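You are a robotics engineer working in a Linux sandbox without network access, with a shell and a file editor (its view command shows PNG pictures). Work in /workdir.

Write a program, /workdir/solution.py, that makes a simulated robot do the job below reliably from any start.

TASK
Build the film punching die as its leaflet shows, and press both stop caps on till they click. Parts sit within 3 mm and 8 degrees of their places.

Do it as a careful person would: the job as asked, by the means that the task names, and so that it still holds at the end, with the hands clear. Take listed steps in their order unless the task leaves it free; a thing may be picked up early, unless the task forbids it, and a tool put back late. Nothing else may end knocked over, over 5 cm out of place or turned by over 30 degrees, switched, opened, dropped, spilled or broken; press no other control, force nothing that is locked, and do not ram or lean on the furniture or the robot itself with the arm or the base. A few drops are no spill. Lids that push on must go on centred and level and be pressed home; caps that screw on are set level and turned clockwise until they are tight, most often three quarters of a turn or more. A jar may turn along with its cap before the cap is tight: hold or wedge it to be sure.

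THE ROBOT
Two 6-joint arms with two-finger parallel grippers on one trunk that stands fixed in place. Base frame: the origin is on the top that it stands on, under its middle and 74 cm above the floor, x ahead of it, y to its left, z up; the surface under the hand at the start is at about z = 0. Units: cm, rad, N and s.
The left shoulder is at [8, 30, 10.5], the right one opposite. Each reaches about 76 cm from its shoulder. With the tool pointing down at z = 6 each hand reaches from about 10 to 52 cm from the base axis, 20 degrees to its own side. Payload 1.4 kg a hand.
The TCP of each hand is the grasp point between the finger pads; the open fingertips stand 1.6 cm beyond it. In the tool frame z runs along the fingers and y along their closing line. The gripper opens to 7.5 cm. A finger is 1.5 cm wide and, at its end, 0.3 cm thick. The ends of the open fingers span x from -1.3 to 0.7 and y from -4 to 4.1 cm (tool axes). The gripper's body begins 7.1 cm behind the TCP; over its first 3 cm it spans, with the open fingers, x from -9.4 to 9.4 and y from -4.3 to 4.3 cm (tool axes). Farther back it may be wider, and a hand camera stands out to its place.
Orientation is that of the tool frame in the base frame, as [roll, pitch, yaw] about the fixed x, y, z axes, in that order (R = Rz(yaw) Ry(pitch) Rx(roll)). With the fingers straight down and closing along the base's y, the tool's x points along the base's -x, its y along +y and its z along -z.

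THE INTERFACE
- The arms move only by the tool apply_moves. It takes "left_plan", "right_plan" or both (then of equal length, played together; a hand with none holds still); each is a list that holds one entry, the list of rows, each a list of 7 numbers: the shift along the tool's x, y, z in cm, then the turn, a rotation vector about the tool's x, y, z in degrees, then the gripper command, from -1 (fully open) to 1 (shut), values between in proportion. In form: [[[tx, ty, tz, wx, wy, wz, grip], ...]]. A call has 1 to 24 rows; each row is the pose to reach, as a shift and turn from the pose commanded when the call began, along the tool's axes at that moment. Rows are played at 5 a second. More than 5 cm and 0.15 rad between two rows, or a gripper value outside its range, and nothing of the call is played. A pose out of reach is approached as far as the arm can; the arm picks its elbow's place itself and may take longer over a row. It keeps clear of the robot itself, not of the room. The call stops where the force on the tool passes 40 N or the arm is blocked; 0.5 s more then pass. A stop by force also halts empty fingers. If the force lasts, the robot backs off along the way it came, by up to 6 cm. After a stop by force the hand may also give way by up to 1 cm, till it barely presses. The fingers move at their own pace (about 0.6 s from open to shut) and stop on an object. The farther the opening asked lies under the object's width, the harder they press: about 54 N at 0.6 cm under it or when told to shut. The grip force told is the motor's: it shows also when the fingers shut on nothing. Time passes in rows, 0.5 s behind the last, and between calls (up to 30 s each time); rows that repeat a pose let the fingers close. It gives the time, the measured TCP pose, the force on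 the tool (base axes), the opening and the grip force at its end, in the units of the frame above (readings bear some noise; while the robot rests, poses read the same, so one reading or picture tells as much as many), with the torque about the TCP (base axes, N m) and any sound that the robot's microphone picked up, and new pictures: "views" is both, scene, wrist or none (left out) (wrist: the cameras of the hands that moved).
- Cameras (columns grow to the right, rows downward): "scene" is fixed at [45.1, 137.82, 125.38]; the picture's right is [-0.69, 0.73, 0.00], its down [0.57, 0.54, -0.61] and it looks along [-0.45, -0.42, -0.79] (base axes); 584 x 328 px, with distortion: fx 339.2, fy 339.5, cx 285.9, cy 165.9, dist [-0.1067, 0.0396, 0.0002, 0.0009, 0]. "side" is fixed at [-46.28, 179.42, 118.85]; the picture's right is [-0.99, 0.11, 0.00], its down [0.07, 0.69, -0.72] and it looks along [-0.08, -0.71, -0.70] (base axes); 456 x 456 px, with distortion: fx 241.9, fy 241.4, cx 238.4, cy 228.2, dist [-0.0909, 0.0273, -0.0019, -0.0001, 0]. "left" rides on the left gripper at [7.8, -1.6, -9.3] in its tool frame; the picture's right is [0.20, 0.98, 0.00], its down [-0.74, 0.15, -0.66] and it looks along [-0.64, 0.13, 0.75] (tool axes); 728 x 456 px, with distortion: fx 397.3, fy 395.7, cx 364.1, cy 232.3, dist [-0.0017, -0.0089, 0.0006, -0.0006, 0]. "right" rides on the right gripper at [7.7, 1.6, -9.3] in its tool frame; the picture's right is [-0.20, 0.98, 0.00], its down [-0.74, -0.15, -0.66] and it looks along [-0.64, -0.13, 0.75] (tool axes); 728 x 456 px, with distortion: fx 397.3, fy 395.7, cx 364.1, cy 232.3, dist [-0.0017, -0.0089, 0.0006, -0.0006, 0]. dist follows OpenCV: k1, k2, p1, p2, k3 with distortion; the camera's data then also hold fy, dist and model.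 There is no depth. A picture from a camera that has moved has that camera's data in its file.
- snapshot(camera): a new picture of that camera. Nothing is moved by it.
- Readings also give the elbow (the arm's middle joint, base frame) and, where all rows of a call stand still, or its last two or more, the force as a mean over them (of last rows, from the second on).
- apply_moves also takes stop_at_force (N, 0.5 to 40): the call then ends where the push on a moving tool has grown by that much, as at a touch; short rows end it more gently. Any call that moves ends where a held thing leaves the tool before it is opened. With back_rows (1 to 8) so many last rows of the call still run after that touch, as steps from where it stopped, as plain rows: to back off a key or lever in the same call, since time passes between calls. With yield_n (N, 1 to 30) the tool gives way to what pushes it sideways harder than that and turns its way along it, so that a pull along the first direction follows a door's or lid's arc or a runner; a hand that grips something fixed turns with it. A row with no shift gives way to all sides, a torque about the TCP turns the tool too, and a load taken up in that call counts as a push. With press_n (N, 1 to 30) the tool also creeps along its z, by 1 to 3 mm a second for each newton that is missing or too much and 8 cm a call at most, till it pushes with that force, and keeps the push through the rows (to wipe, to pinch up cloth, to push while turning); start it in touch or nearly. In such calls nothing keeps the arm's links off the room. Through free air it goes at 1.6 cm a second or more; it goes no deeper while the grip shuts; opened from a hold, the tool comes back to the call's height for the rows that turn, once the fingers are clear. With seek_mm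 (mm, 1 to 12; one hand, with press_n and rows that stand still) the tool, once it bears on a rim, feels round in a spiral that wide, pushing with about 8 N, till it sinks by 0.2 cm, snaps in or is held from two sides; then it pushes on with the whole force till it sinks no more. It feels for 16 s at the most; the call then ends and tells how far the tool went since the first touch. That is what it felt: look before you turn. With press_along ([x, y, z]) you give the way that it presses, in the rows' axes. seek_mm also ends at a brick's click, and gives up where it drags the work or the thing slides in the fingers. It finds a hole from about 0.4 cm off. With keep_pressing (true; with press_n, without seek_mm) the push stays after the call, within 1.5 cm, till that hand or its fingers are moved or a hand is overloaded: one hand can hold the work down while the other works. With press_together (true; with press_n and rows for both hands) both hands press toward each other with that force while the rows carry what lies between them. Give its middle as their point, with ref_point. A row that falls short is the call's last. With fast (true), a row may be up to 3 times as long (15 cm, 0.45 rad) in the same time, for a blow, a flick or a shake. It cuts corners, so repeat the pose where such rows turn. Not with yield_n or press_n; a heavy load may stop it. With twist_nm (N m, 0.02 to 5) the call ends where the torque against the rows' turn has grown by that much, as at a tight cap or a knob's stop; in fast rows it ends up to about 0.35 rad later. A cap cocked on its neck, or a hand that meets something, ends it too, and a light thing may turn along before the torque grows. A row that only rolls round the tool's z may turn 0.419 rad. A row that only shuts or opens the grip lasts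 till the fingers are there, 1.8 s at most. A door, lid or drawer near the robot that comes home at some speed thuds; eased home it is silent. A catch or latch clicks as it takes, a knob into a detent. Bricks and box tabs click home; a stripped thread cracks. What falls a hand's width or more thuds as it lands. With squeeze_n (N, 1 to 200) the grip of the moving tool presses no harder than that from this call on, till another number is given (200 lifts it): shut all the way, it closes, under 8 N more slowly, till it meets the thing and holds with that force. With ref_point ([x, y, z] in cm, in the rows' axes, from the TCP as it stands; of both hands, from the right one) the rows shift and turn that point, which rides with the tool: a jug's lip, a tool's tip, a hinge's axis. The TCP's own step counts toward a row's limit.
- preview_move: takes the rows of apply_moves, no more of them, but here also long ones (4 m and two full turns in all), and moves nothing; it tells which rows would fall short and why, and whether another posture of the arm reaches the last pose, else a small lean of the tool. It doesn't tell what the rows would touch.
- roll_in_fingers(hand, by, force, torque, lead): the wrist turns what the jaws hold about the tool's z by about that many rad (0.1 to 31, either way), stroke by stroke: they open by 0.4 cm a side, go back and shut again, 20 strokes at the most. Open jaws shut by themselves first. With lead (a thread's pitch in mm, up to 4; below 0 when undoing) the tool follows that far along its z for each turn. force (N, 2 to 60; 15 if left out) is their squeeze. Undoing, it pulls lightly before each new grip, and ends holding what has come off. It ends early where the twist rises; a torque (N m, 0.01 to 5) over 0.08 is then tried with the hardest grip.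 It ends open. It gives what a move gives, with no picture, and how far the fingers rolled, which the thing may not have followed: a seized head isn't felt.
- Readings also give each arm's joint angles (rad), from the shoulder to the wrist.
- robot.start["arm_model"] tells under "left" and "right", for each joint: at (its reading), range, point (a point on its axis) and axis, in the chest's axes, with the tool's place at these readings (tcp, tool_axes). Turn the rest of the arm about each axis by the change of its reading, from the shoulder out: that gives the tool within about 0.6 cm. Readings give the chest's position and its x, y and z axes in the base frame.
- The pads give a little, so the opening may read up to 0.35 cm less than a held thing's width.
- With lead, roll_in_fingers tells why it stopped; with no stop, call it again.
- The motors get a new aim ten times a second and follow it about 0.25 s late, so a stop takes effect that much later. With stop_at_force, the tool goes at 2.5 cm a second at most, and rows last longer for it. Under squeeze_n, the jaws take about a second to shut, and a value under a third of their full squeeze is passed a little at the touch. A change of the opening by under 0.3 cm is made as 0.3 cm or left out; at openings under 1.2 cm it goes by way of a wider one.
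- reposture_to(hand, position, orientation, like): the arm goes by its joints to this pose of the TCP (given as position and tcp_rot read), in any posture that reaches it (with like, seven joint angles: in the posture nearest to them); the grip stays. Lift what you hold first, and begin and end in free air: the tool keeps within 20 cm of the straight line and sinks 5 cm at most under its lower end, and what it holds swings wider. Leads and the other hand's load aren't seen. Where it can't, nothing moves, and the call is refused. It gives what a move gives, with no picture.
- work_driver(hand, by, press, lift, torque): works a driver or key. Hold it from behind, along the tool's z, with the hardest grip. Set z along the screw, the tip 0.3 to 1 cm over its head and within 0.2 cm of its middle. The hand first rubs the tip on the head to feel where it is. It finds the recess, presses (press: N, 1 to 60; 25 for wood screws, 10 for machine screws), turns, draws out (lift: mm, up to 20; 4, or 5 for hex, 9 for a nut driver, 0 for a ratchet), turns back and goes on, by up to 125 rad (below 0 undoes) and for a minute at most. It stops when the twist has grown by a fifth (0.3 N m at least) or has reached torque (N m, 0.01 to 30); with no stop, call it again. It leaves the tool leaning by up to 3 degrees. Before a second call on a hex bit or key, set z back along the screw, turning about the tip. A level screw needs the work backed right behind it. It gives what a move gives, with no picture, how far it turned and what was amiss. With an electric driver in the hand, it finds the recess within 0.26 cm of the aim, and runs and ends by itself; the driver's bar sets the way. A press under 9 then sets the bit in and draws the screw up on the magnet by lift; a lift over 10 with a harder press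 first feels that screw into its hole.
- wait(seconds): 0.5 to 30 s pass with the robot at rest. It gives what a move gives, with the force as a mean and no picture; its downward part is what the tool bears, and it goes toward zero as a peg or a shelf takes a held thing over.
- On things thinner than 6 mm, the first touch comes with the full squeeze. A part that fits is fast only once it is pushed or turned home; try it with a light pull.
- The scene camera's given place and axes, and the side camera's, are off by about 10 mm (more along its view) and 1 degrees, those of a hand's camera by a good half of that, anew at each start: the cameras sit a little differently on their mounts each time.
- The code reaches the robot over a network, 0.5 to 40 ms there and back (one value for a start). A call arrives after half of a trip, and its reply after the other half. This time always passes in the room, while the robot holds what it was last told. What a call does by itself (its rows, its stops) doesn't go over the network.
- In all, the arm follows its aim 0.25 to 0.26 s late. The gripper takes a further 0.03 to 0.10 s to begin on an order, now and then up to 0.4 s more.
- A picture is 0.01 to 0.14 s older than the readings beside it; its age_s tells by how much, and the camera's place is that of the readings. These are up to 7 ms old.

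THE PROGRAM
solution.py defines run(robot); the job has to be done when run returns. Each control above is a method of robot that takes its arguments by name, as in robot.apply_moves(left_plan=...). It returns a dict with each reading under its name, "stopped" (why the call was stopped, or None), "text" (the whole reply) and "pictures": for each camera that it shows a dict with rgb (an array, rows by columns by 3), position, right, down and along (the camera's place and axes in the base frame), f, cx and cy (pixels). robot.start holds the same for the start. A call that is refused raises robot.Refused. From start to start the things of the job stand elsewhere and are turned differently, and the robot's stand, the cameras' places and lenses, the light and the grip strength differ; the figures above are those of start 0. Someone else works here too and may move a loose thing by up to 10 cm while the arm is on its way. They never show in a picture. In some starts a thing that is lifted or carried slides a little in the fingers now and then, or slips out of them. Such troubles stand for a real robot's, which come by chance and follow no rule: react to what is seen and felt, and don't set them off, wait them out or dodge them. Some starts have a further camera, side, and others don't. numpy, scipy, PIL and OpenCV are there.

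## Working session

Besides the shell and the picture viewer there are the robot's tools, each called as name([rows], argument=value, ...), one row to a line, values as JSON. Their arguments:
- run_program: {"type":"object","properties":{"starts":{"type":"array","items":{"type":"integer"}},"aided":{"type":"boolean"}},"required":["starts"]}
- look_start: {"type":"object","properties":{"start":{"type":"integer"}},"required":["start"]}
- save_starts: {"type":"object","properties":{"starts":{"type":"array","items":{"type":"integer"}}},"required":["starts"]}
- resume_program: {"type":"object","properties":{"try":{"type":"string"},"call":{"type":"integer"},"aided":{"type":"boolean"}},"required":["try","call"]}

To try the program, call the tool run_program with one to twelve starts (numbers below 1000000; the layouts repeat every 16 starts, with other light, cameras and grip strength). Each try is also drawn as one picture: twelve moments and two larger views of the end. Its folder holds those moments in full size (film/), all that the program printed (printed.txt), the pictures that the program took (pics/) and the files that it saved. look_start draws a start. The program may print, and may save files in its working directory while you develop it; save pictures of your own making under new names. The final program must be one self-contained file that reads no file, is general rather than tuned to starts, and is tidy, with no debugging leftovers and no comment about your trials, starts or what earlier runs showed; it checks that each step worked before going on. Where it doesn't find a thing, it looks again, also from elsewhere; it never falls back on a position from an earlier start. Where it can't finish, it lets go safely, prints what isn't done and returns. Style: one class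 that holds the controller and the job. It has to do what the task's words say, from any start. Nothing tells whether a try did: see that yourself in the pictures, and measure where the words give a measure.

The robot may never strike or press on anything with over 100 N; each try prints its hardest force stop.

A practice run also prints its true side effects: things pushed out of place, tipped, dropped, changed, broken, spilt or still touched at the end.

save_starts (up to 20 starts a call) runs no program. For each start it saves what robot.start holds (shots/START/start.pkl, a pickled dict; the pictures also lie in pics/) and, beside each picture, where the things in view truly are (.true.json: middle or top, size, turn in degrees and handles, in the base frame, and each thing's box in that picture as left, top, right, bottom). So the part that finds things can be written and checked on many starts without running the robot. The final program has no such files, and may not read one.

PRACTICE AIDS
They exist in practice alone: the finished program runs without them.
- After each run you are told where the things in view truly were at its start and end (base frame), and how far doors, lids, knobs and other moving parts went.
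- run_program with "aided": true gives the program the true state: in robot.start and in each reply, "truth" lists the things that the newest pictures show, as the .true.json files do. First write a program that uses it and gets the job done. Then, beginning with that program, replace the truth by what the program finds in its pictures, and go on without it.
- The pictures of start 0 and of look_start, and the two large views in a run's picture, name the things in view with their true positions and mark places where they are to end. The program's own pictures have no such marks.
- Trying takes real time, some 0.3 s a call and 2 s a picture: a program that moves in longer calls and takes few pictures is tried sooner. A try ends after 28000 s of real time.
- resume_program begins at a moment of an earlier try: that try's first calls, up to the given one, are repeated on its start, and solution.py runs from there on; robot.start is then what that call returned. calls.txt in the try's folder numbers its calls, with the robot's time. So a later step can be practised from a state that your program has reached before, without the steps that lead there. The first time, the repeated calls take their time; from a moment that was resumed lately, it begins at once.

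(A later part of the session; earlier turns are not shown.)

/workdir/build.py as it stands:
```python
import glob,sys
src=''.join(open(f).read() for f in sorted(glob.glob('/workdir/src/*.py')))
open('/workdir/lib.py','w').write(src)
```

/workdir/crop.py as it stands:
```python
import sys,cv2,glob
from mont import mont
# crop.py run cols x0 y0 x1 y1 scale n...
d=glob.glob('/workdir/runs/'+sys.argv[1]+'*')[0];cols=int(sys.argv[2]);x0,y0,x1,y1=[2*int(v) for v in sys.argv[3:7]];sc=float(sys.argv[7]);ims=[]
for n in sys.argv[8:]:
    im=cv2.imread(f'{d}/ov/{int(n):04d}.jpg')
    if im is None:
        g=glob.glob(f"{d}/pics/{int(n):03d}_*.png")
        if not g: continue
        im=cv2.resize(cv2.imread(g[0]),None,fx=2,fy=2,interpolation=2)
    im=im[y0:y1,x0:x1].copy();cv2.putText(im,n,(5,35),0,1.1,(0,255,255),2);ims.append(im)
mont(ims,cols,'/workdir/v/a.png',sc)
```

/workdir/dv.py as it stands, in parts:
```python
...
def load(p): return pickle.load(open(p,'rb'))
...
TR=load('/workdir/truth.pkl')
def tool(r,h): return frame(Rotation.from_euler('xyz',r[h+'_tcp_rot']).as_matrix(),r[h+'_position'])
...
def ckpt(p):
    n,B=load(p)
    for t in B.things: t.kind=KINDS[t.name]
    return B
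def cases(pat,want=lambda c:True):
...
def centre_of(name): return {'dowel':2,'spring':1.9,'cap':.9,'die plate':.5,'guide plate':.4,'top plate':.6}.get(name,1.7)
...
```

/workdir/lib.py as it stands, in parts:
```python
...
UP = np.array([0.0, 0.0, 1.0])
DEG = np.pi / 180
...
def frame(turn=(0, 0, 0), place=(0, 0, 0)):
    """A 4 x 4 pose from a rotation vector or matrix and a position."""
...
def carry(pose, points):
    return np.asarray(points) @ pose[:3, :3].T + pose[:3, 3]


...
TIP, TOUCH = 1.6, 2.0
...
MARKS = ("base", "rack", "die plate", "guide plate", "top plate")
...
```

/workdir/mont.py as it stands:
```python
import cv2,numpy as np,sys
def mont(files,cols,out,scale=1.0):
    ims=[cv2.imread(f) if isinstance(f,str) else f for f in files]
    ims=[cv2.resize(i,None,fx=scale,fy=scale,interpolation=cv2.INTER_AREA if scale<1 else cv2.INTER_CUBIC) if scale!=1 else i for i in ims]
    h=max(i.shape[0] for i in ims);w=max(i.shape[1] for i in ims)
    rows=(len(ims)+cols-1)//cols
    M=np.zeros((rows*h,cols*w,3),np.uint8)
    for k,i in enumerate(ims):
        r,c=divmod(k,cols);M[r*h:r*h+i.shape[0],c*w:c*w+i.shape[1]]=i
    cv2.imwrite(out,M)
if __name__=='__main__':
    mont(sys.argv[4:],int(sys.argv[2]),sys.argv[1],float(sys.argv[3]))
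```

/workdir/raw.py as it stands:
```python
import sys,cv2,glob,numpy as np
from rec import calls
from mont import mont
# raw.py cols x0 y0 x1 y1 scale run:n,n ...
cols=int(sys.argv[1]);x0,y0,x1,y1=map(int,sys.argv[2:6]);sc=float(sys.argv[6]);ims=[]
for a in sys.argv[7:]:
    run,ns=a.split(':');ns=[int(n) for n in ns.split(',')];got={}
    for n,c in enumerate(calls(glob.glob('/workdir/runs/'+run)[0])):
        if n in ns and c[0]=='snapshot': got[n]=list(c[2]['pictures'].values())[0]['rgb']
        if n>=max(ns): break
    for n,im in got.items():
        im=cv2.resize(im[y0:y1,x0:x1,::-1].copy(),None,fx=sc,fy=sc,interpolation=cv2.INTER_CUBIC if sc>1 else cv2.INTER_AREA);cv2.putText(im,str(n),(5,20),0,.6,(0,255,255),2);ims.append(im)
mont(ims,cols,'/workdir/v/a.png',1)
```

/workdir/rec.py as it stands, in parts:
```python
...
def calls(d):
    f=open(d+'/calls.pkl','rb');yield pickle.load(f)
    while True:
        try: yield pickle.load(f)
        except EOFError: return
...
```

```bash
cd /workdir; ./lg 022_start21 THINGS | sed -n '/STEP 5/,$p' | cut -c1-150 | head -42; grep -E "^\[3(7[0-9]|8[0-9]|9[0-9])\].*fit sq" runs/022_start21/log.txt
```

```text
[332] STEP 5 square punch t=457 real 476
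[341] PLAN square punch [20.85 36.78] left cost 4.8 pitch -0.35 grasp 24 17 
[350]   press 9 dz 0.01 F [0.  0.  0.4]
[359] PICKED width 1.41 hold (-0.44 0.15 0.32|0.0 30.5 -0.0)
[363]   offset [-0.05  0.23  2.88] hold (-0.55 0.21 0.31|0.0 33.6 -0.0) TRUE [27.5, 42.2, 7.7] yaw 90.0 tilt 30
[367]   offset [ 0.14 -0.1   1.96] hold (-0.54 0.20 0.31|0.0 33.6 -0.0) TRUE [27.3, 42.4, 6.8] yaw 90.0 tilt 32
[371]   offset [-0.04  0.12  1.82] hold (-0.54 0.20 0.31|0.0 33.6 -0.0) TRUE [27.5, 42.3, 6.6] yaw 90.0 tilt 33
[374]   offset [-0.03 -0.06  1.67] hold (-0.55 0.22 0.31|0.0 33.6 -0.0) TRUE [27.5, 42.3, 6.5] yaw 89.0 tilt 33
[376]   press 10 dz -0.81 F [-0.6 -0.2 -0.2]
[377]   offset [ 0.31 -0.95  0.69] hold (-0.55 0.22 0.31|0.0 33.6 -0.0) TRUE [27.2, 42.9, 5.6] yaw 88.0 tilt 37
[383]   offset [-0.01  0.23  2.18] hold (-0.54 0.18 0.31|0.0 33.6 -0.0) TRUE [27.5, 42.0, 7.0] yaw 91.0 tilt 34
[387]   offset [ 0.22 -0.    1.8 ] hold (-0.54 0.23 0.31|0.0 33.6 -0.0) TRUE [27.3, 42.2, 6.6] yaw 89.0 tilt 34
[390]   offset [0.   0.05 1.81] hold (-0.54 0.20 0.31|0.0 33.6 -0.0) TRUE [27.5, 42.3, 6.6] yaw 90.0 tilt 34
[392]   press 10 dz -0.74 F [-1.   0.4  0.2]
[393]   offset [ 0.4  -0.92  0.73] hold (-0.54 0.20 0.31|0.0 33.6 -0.0) TRUE [27.2, 43.0, 5.6] yaw 88.0 tilt 37
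[399]   offset [-0.07  0.14  2.24] hold (-0.55 0.11 0.31|0.0 33.6 -0.0) TRUE [27.5, 42.2, 7.0] yaw 91.0 tilt 33
[403]   offset [0.24 0.01 1.73] hold (-0.54 0.20 0.31|0.0 33.6 -0.0) TRUE [27.3, 42.3, 6.5] yaw 90.0 tilt 33
[407]   offset [-0.07  0.01  1.89] hold (-0.54 0.20 0.31|0.0 33.6 -0.0) TRUE [27.6, 42.3, 6.7] yaw 90.0 tilt 33
[409]   press 10 dz -0.68 F [-0.5 -0.4 -0.4]
[410]   offset [ 0.41 -0.89  0.77] hold (-0.54 0.20 0.31|0.0 33.6 -0.0) 
[416]   offset [0.04 0.1  2.23] hold (-0.54 0.16 0.31|0.0 33.6 -0.0) TRUE [27.4, 42.3, 7.0] yaw 90.0 tilt 33
[420]   offset [0.04 0.12 1.56] hold (-0.54 0.19 0.31|0.0 33.6 -0.0) TRUE [27.4, 42.4, 6.4] yaw 90.0 tilt 33
[424]   offset [ 0.1  -0.08  1.83] hold (-0.54 0.23 0.31|0.0 33.6 -0.0) TRUE [27.5, 42.5, 6.6] yaw 90.0 tilt 33
[426]   press 10 dz -0.73 F [ 4.3 -2.5  0.2]
[427]   offset [ 0.52 -0.97  0.72] hold (-0.54 0.23 0.31|0.0 33.6 -0.0) 
[433]   offset [0.08 0.02 2.05] hold (-0.54 0.21 0.31|0.0 33.6 -0.0) TRUE [27.4, 42.3, 6.9] yaw 90.0 tilt 33
[437]   offset [ 0.04 -0.21  1.63] hold (-0.54 0.19 0.31|0.0 33.6 -0.0) TRUE [27.5, 42.4, 6.5] yaw 90.0 tilt 33
[441]   offset [-0.08  0.07  1.86] hold (-0.55 0.22 0.31|0.0 33.6 -0.0) TRUE [27.7, 42.2, 6.7] yaw 89.0 tilt 34
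[443]   press 10 dz -0.68 F [-1.6  0.9 -0.2]
[444]   offset [ 0.27 -0.2   0.75] hold (-0.54 0.24 0.31|0.0 33.6 -0.0) TRUE [27.4, 42.3, 5.6] yaw 88.0 tilt 35
[444] ENTERED
[448]   press 12 dz 0.27 F [ 0.  -1.1  0. ]
[449]   offset [ 0.98 -1.88  0.68] hold (-0.54 0.24 0.31|0.0 33.6 -0.0) 
[452] HEIGHT square punch None 
[454] SETBACK the square punch is not on its seat
[456] SEARCH square punch 0
[467] SEARCH square punch 1
[503] SEARCH square punch 2
[543] END t=773 real 815
[371]    fit square punch (0.00 -0.01 -0.00|-0.0 -0.0 0.0) 0.88/52
[374]    fit square punch (-0.00 0.02 0.00|0.0 -0.0 0.0) 0.82/47
[374]    fit square punch (0.00 0.03 0.00|0.0 -0.1 -0.0) 0.84/44
[374]    fit square punch (0.00 0.03 0.00|0.0 -0.1 0.0) 0.83/47
[377]    fit square punch (0.00 0.00 0.00|0.0 0.0 0.0) 0.00/0
[377]    fit square punch (0.00 0.00 0.00|0.0 0.0 0.0) 0.00/0
[377]    fit square punch (0.00 0.00 0.00|0.0 0.0 0.0) 0.00/0
[383]    fit square punch (0.00 -0.03 0.00|0.0 -0.0 0.0) 0.81/50
[383]    fit square punch (0.00 -0.03 0.00|0.0 -0.1 0.0) 0.81/50
[383]    fit square punch (0.00 -0.03 0.00|0.0 -0.1 0.0) 0.81/50
[387]    fit square punch (0.00 0.03 0.00|-0.0 -0.0 0.0) 0.88/27
[390]    fit square punch (0.00 -0.01 -0.00|-0.0 0.0 0.0) 0.83/52
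[390]    fit square punch (0.00 -0.01 -0.00|-0.0 0.0 0.0) 0.83/52
[390]    fit square punch (0.00 -0.00 -0.00|-0.0 0.0 0.0) 0.82/52
[393]    fit square punch (0.00 0.00 0.00|0.0 0.0 0.0) 0.00/0
[393]    fit square punch (0.00 0.00 0.00|0.0 0.0 0.0) 0.00/0
[393]    fit square punch (0.00 0.00 0.00|0.0 0.0 0.0) 0.00/0
[399]    fit square punch (-0.00 -0.09 0.00|0.0 -0.0 -0.0) 0.87/57
```

```bash
cd /workdir; grep -E "^\[3(4[0-9]|5[0-9]|6[0-3])\].*fit" runs/022_start21/log.txt; ls runs/022_start21/ov | sed -n '/034[0-9]/,/0364/p' | tr '\n' ' '; python3 crop.py 022_start21 4 270 130 490 350 1.5 344 347 354 358
```

```text
[345]    fit square punch (0.14 -0.15 0.01|0.0 -0.1 0.9) 0.88/68
[347]    fit square punch (-0.04 0.02 0.03|-0.1 -0.1 0.4) 0.91/68
[355]    fit square punch (0.00 0.07 0.02|-0.1 -0.2 1.0) 0.87/68
[358]    fit square punch (-0.08 -0.01 0.00|-0.1 -0.0 0.0) 0.57/67
[358]    fit square punch (-0.02 -0.00 0.00|-0.1 -1.9 0.0) 0.60/68
[358]    fit square punch (0.18 0.15 -0.00|0.0 30.6 -0.0) 0.83/58
[363]    fit square punch (0.01 -0.15 -0.00|-0.0 -0.1 -0.0) 0.58/67
[363]    fit square punch (-0.07 0.05 -0.00|-0.0 3.0 0.0) 0.92/51
[363]    fit base (-0.13 -0.07 -0.02|-0.8 -0.1 0.2) 0.72/93
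0345.jpg 0347.jpg 0355.jpg 0358.jpg 0363.jpg 0367.jpg 0371.jpg 0374.jpg 0377.jpg 0383.jpg 0387.jpg 0390.jpg 0393.jpg 0399.jpg 0403.jpg 0407.jpg 0410.jpg 0416.jpg 0420.jpg 0424.jpg 0427.jpg 0433.jpg 0437.jpg 0441.jpg 0444.jpg 0449.jpg 0452.jpg [ WARN:0@0.007] global loadsave.cpp:275 findDecoder imread_('/workdir/runs/022_start21/ov/0344.jpg'): can't open/read file: check file path/integrity
[ WARN:0@0.013] global loadsave.cpp:275 findDecoder imread_('/workdir/runs/022_start21/ov/0354.jpg'): can't open/read file: check file path/integrity
```

```bash
cd /workdir; python3 raw.py 4 300 170 440 310 2.4 022_start21:355,358,363,371; cp v/a.png v/b.png; python3 crop.py 022_start21 4 300 170 440 310 2.4 355 358 363 371; python3 -c "
import cv2,numpy as np
a,b=cv2.imread('v/a.png'),cv2.imread('v/b.png');w=min(a.shape[1],b.shape[1]);cv2.imwrite('v/a.png',np.vstack([b[:,:w],a[:,:w]]))"
```

```text
(no output)
```

View /workdir/v/a.png

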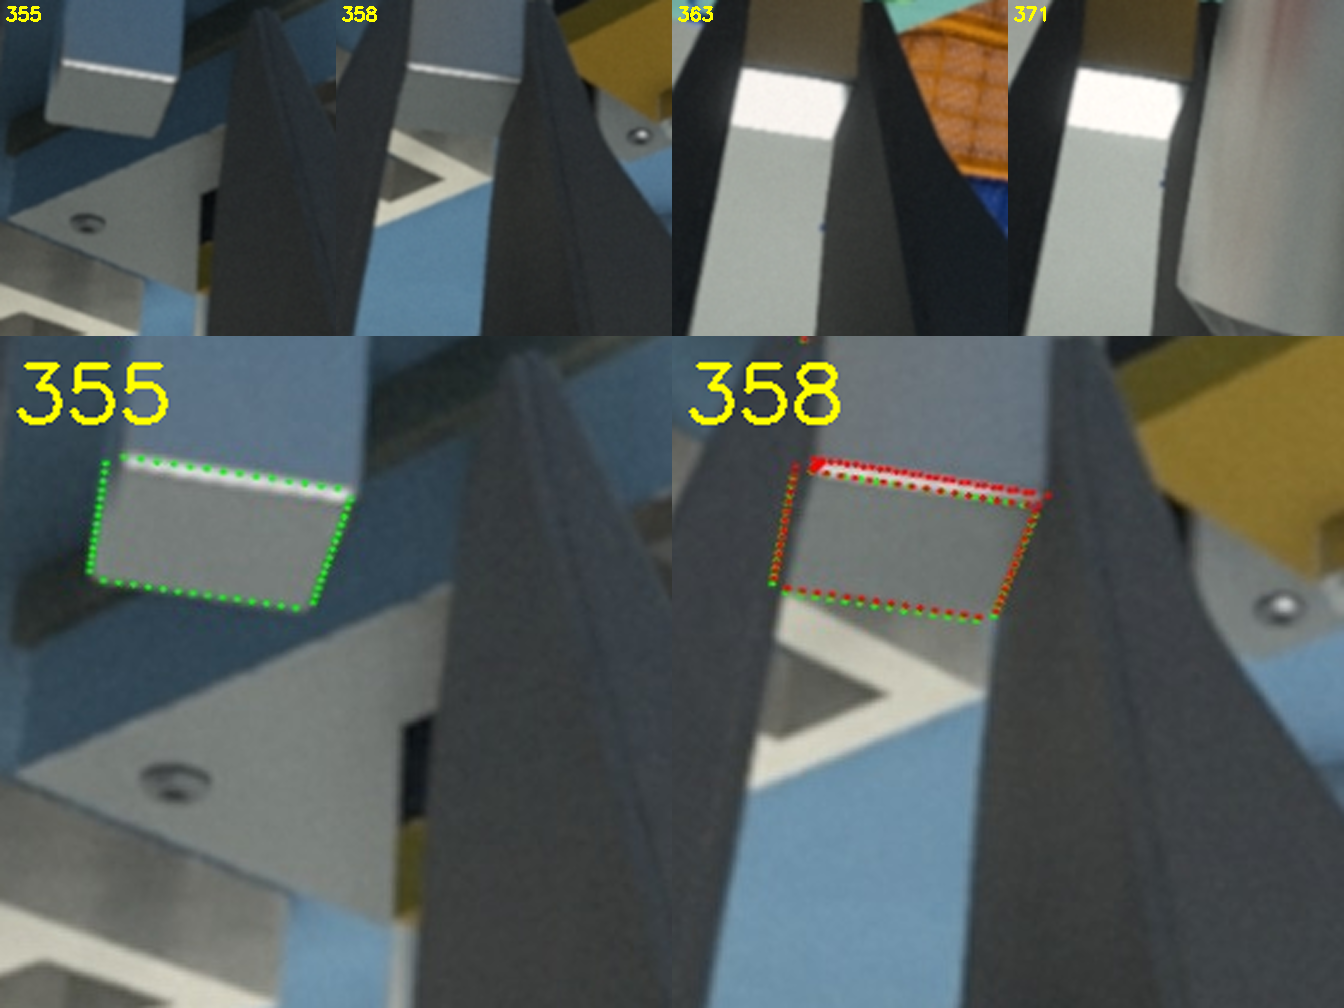

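```bash
cd /workdir; cat > t6.py <<'E'
from dv import *
R=[]
for d in sorted(glob.glob('runs/022*')):
    G={}
    for c in load(d+'/cases.pkl'):
        c=Bag(**c)
        if c.kind=='hold' and c.true is not None and c.name not in MARKS: G.setdefault((c.name,c.first.tobytes()),[]).append(c)
    for (name,_),cs in G.items():
        E=[]
        for c in cs[:6]:
            pads=UP*(TOUCH-.8);ray=pads-c.mount[:3,3];along=frame((0,np.arctan2(ray[0],ray[2]),0),pads)
            e=carry(inv(c.tool@along),[carry(c.tool@c.hold,UP*centre_of(name)),c.true[0]]);E.append(e[0]-e[1])
        R.append((name,round(float(np.arcsin(cs[0].grasp[2,0])),2),np.median(E,0),d[-2:]))
for p in sorted({r[1] for r in R}):
    rr=[r for r in R if r[1]==p];E=np.array([r[2] for r in rr]);print('pitch',p,len(rr),E.mean(0),E.std(0),' '.join('%s%s:%.2f'%(r[0][:2],r[3],r[2][2]) for r in rr) if p else '')
for n in sorted({r[0] for r in R}):
    E=np.array([r[2] for r in R if r[0]==n and r[1]==0]);print(n,len(E),E.mean(0),E.std(0),np.sort(E[:,2]))
E
python3 t6.py; ./lg 022_start18 THINGS | sed -n '/STEP 5/,$p' | cut -c1-330; grep -h "out of reach" runs/022_start{23,24,30,26}/log.txt | cut -c1-400 | sed -n '1,2p;12,16p'
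```

```text
pitch -0.55 2 [-0.07  0.02  0.32] [0.   0.01 0.17] sq22:0.49 sq30:0.15
pitch -0.35 12 [ 0.04  0.02 -0.08] [0.19 0.08 0.26] sq19:-0.14 sp19:0.19 pi21:-0.40 sq21:-0.44 ca22:0.13 pi24:0.16 wi24:0.14 sp24:0.14 sq25:0.21 sq26:-0.50 ca26:-0.24 wi28:-0.21
pitch -0.17 3 [-0.04  0.02  0.  ] [0.02 0.03 0.11] sq23:-0.08 sp23:0.16 wi30:-0.08
pitch -0.0 57 [-0.01  0.   -0.03] [0.04 0.04 0.08] 
pitch 0.17 7 [-0.03 -0.01 -0.  ] [0.05 0.09 0.08] pi18:-0.08 sp19:0.12 pi23:-0.06 pi25:-0.11 sp25:0.12 ca25:-0.01 pi28:-0.01
pitch 0.35 2 [0.01 0.   0.1 ] [0.06 0.02 0.01] sp30:0.11 ca30:0.09
cap 12 [ 0.01  0.01 -0.02] [0.04 0.04 0.1 ] [-0.22 -0.1  -0.1  -0.08 -0.07 -0.04 -0.    0.03  0.04  0.04  0.11  0.14]
dowel 24 [-0.01 -0.01 -0.01] [0.02 0.02 0.05] [-0.2  -0.05 -0.04 -0.03 -0.02 -0.02 -0.02 -0.02 -0.02 -0.01 -0.    0.    0.    0.    0.    0.01  0.02  0.02  0.02  0.02  0.02  0.03  0.04  0.09]
pilot punch 4 [-0.07  0.02 -0.09] [0.04 0.04 0.07] [-0.16 -0.14 -0.05 -0.  ]
spring 10 [-0.03  0.03 -0.02] [0.06 0.03 0.06] [-0.13 -0.06 -0.06 -0.04 -0.04 -0.03 -0.03  0.05  0.05  0.07]
square punch 2 [ 0.05 -0.08 -0.24] [0.02 0.04 0.12] [-0.37 -0.12]
window punch 5 [-0.01  0.01 -0.05] [0.03 0.05 0.04] [-0.1  -0.07 -0.05 -0.04  0.01]
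[317] STEP 5 square punch t=432 real 389
[328] PLAN square punch [13.75 28.65] left cost 4.5 pitch 0.35 grasp 4 4 
[331]    >> left hand out of reach, approached as far as the arm can: row 8 (row 8: the arm would meet the robot's body; short by 1.0 cm and 0.052 rad)
[331] SETBACK the arm was stopped on its way
[349] PLAN square punch [13.75 28.65] left cost 8.7 pitch 0.55 grasp 6 6 
[357] SETBACK the hand does not get to its place
[367] PLAN square punch [13.82 28.67] left cost 5.5 pitch 0.35 grasp 4 4 
[369]    >> left hand out of reach, approached as far as the arm can: row 8 (row 8: the arm would meet the robot's body; short by 1.2 cm and 0.07 rad)
[369] SETBACK the arm was stopped on its way
[386] PLAN square punch [13.82 28.67] left cost 9.4 pitch 0.55 grasp 6 6 
[393] SETBACK the hand does not get to its place
[393] END t=488 real 431
[121]    >> right hand out of reach, approached as far as the arm can: row 8 (row 8: joint 4 at its end (1 is at the shoulder); short by 0.7 cm and 0.0 rad)
[950]    >> right hand out of reach, approached as far as the arm can: row 3 (row 3: the arm would meet the robot's body; short by 0.5 cm and 0.0 rad)
```

```bash
cd /workdir; grep -E "^\[3(49|5[0-7])\]" runs/022_start18/log.txt | cut -c1-150; python3 - <<'E'
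from dv import *
it=calls('runs/022_start18');next(it)
for n,(name,k,r) in enumerate(it,1):
    if n in(329,330,331,350,351,352,354,355,356,357) and name=='apply_moves':
        print(n,len(k['left_plan'][0]),np.round(k['left_plan'][0][-1],1),r['left_position'],r['left_joint angles'],r['left_ft_force'],r['stopped'])
B=ckpt('runs/022_start18/ck_5.pkl');a=B.arms['left'];print(a.low,a.high,a.errors[:6]/DEG)
E
./lg 022_start23 "offset|press|PICKED|HEIGHT|ENTERED" | sed -n '/STEP 2/,/STEP 4/p' | cut -c1-140; ./lg 022_start23 "offset|THINGS" | sed -n '/STEP 10/,/STEP 11/p' | cut -c1-170 | awk 'NR<5||NR>9' | head -20
```

```text
[349] PLAN square punch [13.75 28.65] left cost 8.7 pitch 0.55 grasp 6 6 
[352]    fit square punch (0.20 0.05 -1.59|0.0 -0.0 -2.6) 0.92/62
[355]    fit square punch (-0.02 0.06 -0.27|-0.0 -0.0 0.9) 0.71/62
[356]    >> stopped in row 7 (left hand): force
[357]    >> stopped in row 5 (left hand): force
[357] SETBACK the hand does not get to its place
329 24 [   8.4  -10.8    1.8   14.5  -11.7 -112.8    0.2] [16.78, 32.29, 14.6] [-0.81, -0.532, 0.0, 2.176, 1.497, 1.223, 0.136] [2.4, 0.0, 2.5] None
330 2 [ 1.1 -0.2  0.5  1.8  0.7 -0.2  0.2] [16.38, 31.18, 14.37] [-0.813, -0.579, 0.0, 2.217, 1.506, 1.19, 0.138] [0.4, -1.8, -1.3] None
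331 10 [  1.8   3.1   7.3 -19.4  14.9  -7.8   0.2] [15.31, 29.55, 8.59] [-0.567, -0.419, 0.0, 2.391, 1.368, 1.351, 0.417] [-1.5, 1.4, 1.6] None
350 9 [14.2 -3.8  2.7 24.7 13.7  2.5  0.2] [16.77, 32.44, 13.59] [-0.88, -0.428, 0.0, 2.206, 1.504, 1.143, -0.037] [0.1, 2.5, 1.3] None
351 9 [  2.2   2.9   6.9 -20.4  20.7 -15.1   0.2] [15.09, 29.68, 6.5] [-0.604, -0.099, 0.0, 2.391, 1.335, 1.335, 0.368] [-0.3, -0.1, 0.9] None
354 2 [-0.1 -0.  -0.1  0.  -0.2  0.5  0.2] [15.05, 29.73, 5.2] [-0.564, -0.045, 0.0, 2.407, 1.281, 1.356, 0.363] [-2.0, -0.8, -0.3] None
356 7 [-1.5 -0.   2.3  0.7 -0.5 -0.6  0.2] [15.13, 29.79, 4.36] [-0.572, -0.019, 0.0, 2.424, 1.239, 1.347, 0.347] [0.5, -1.0, 0.3] stopped in row 7 (left hand): the force on the tool changed by as much as was asked; the commanded pose now lies on the row's line, as far along as the tool got
357 5 [-1.   0.   1.6 -0.  -0.7 -1.   0.2] [15.08, 29.68, 4.37] [-0.578, -0.019, 0.0, 2.428, 1.241, 1.342, 0.346] [-0.3, -0.4, 1.3] stopped in row 5 (left hand): the force on the tool changed by as much as was asked; the commanded pose now lies on the row's line, as far along as the tool got
[-2.58 -1.54  0.03 -1.54  0.03 -2.06] [3.02 2.06 3.05 1.54 3.11 2.06] [-1.44 -0.8   0.6   1.19  0.22 -0.63]
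[120] STEP 2 die plate t=193 real 203
[121]    >> right hand out of reach, approached as far as the arm can: row 8 (row 8: joint 4 at its end (1 is at the shoulder); short by 0.7
[134] PLAN die plate [31.2  22.93] left cost 5.8 pitch -0.00 grasp 21 21 STAGE [28.   28.22]
[153] SET DOWN
[182] PLAN die plate [28.06 28.23] left cost 5.8 pitch -0.00 grasp 21 21 STAGE [14.    7.94]
[200] SET DOWN
[238] PLAN die plate [13.92  7.99] left cost 6.8 pitch -0.00 grasp 21 21 STAGE [34.   21.96]
[256] SET DOWN
[272] PLAN die plate [34.03 21.84] left cost 4.4 pitch -0.17 grasp 3 3 
[312] STEP 3 guide plate t=413 real 404
[316] PLAN guide plate [16.7  20.83] left cost 4.3 pitch -0.00 grasp 21 21 STAGE [18.   19.76]
[334] SET DOWN
[363] PLAN guide plate [18.   19.73] left cost 5.2 pitch -0.00 grasp 21 21 STAGE [24.   19.98]
[381] SET DOWN
[411] PLAN guide plate [23.92 20.09] left cost 5.7 pitch -0.00 grasp 21 21 STAGE [14.   15.96]
[430] SET DOWN
[470] PLAN guide plate [14.08 16.07] left cost 7.6 pitch -0.00 grasp 21 21 STAGE [14.    9.96]
[489] SET DOWN
[506] PLAN guide plate [14.01  9.99] left cost 6.1 pitch -0.17 grasp 3 3 
[547] STEP 4 pilot punch t=681 real 648
[931] STEP 10 cap t=1109 real 1062
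[942] PLAN cap [ 13.14 -23.39] right cost 4.4 pitch 0.17 grasp 16 86 
[950]    >> right hand out of reach, approached as far as the arm can: row 3 (row 3: the arm would meet the robot's body; short by 0.5 cm and 0.0 rad)
[951]    >> right hand out of reach, approached as far as the arm can: row 2 (row 2: the arm would meet the robot's body; short by 0.5 cm and 0.0 rad)
[960] SETBACK the fingers did not get hold of the cap
[964] PLAN cap [ 49.57 -23.06] right cost 5.6 pitch -0.00 grasp 56 147 
[974]   press 9 dz -0.37 F [-1.8  0.  -0.9]
[983] PICKED width 1.88 hold (-0.13 -0.05 -0.13|0.0 0.0 0.0)
[1001]   press 10 dz -1.10 F [-1.6 -1.4 -1.3]
[1002] ENTERED
[1003]    >> heard: snap
[1004]   press 20 dz -0.19 F [ 0.9 -0.4 -0.5]
[1008] HEIGHT cap 0.0 TRUE [27.5, 8.3, 8.2] yaw -149.0 tilt 0
[1010] STEP 11 cap t=1209 real 1145
```

```bash
cd /workdir; python3 crop.py 022_start18 2 180 60 560 400 0.8 352 355
```

```text
(no output)
```

View /workdir/v/a.png

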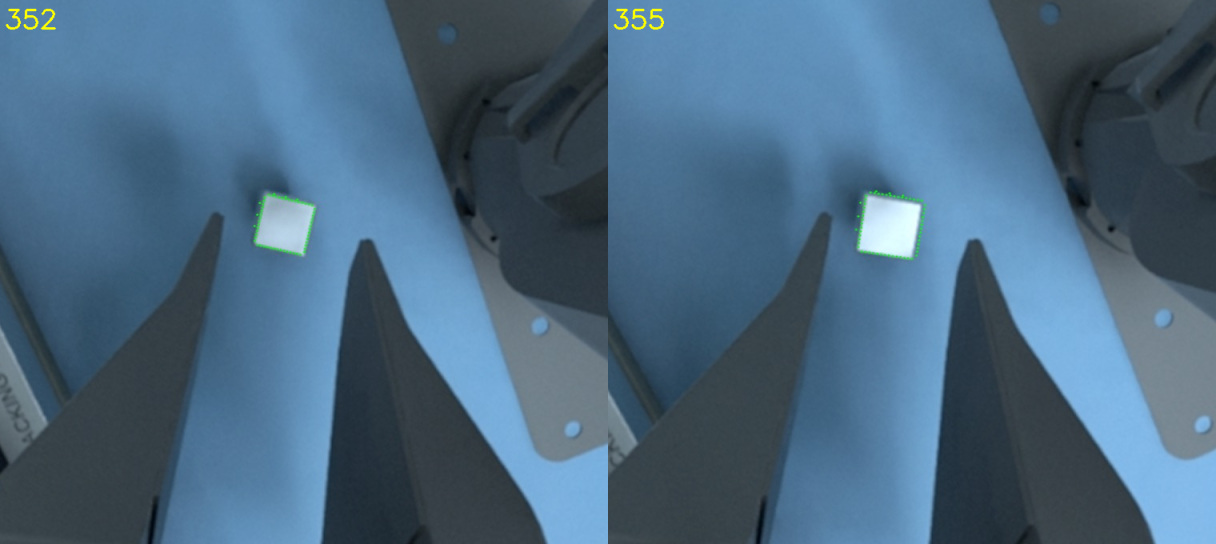

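```bash
cd /workdir
python3 - <<'E'
from dv import *
TN={'dowel':'steel dowel','die plate':'black die plate','guide plate':'brass guide plate','spring':'yellow die spring','top plate':'red top plate','cap':'black stop cap'}
print(type(TR),list(TR)[:3]);print(TR[8][:2] if isinstance(TR[8],list) else list(TR[8].items())[:2])
E
./lg 022_start24 "offset|press|PICKED|HEIGHT|ENTERED" | sed -n '/STEP 5/,/STEP 6/p' | grep -v THINGS | cut -c1-120; grep -E "^\[(35[5-9]|379|380|414|415|43[0-9]|44[0-9])\].*fit sq" runs/022_start24/log.txt | head -12
```

```text
<class 'dict'> [0, 1, 2]
[{'name': 'black die plate', 'centre': [32.4, 19.5, 0.5], 'size': [12.0, 5.6, 1.0], 'yaw': 71.0, 'tilt': 0, 'foot_top_z': [0.0, 1.0]}, {'name': 'brass guide plate', 'centre': [13.5, 3.7, 0.4], 'size': [12.0, 5.6, 0.8], 'yaw': 109.0, 'tilt': 0, 'foot_top_z': [0.0, 0.8]}]
[352] STEP 5 square punch t=496 real 469
[353]    >> left hand out of reach, approached as far as the arm can: row 7 (row 7: joint 4 at its end (1 is at the shou
[356] PLAN square punch [38.18 -0.73] left cost 5.2 pitch -0.00 grasp 0 0 
[359] SETBACK the square punch is not where it was seen
[361] SEARCH square punch 0
[375] PLAN square punch [38.31 -0.79] left cost 5.4 pitch -0.00 grasp 0 0 
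[380] SETBACK the square punch is not where it was seen
[382] SEARCH square punch 1
[411] PLAN square punch [38.33 -0.73] left cost 6.1 pitch -0.00 grasp 0 0 
[415] SETBACK the square punch is not where it was seen
[417] SEARCH square punch 2
[446] PLAN square punch [38.25 -0.7 ] left cost 6.3 pitch -0.00 grasp 21 0 
[563] STEP 6 window punch t=820 real 735
[359]    fit square punch (1.77 -0.45 -0.97|0.0 0.0 3.3) 0.47/49
[359]    fit square punch (1.77 -0.45 -0.97|0.0 0.0 3.3) 0.47/49
[380]    fit square punch (1.23 -0.71 -0.28|0.0 -0.0 0.4) 0.44/50
[380]    fit square punch (1.23 -0.71 -0.28|0.0 -0.0 0.4) 0.44/50
[415]    fit square punch (1.36 -0.41 -0.30|0.0 0.0 1.6) 0.53/50
[415]    fit square punch (1.36 -0.41 -0.30|0.0 0.0 1.6) 0.53/50
```

```bash
cd /workdir; python3 crop.py 022_start24 3 230 90 500 330 0.8 359 380 $(ls runs/022_start24/ov | sed 's/.jpg//; s/^0*//' | awk '$1>446' | head -1); python3 - <<'E'
from dv import *
print([(t['name'],t['centre'],t['yaw']) for t in TR[8] if 'punch' in t['name'] or 'red' in t['name']])
E
```

```text
[('red top plate', [43.7, 4.1, 0.6], -86.0), ('window punch', [43.2, -33.8, 1.7], 30.0), ('red plug', [34.0, 46.3, 0.6], 180.0), ('punching die leaflet', [59.6, -0.5, 13.3], -93.0), ('pilot punch', [22.0, -1.1, 1.7], -123.0), ('square punch', [38.0, -1.7, 1.7], -177.0)]
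```

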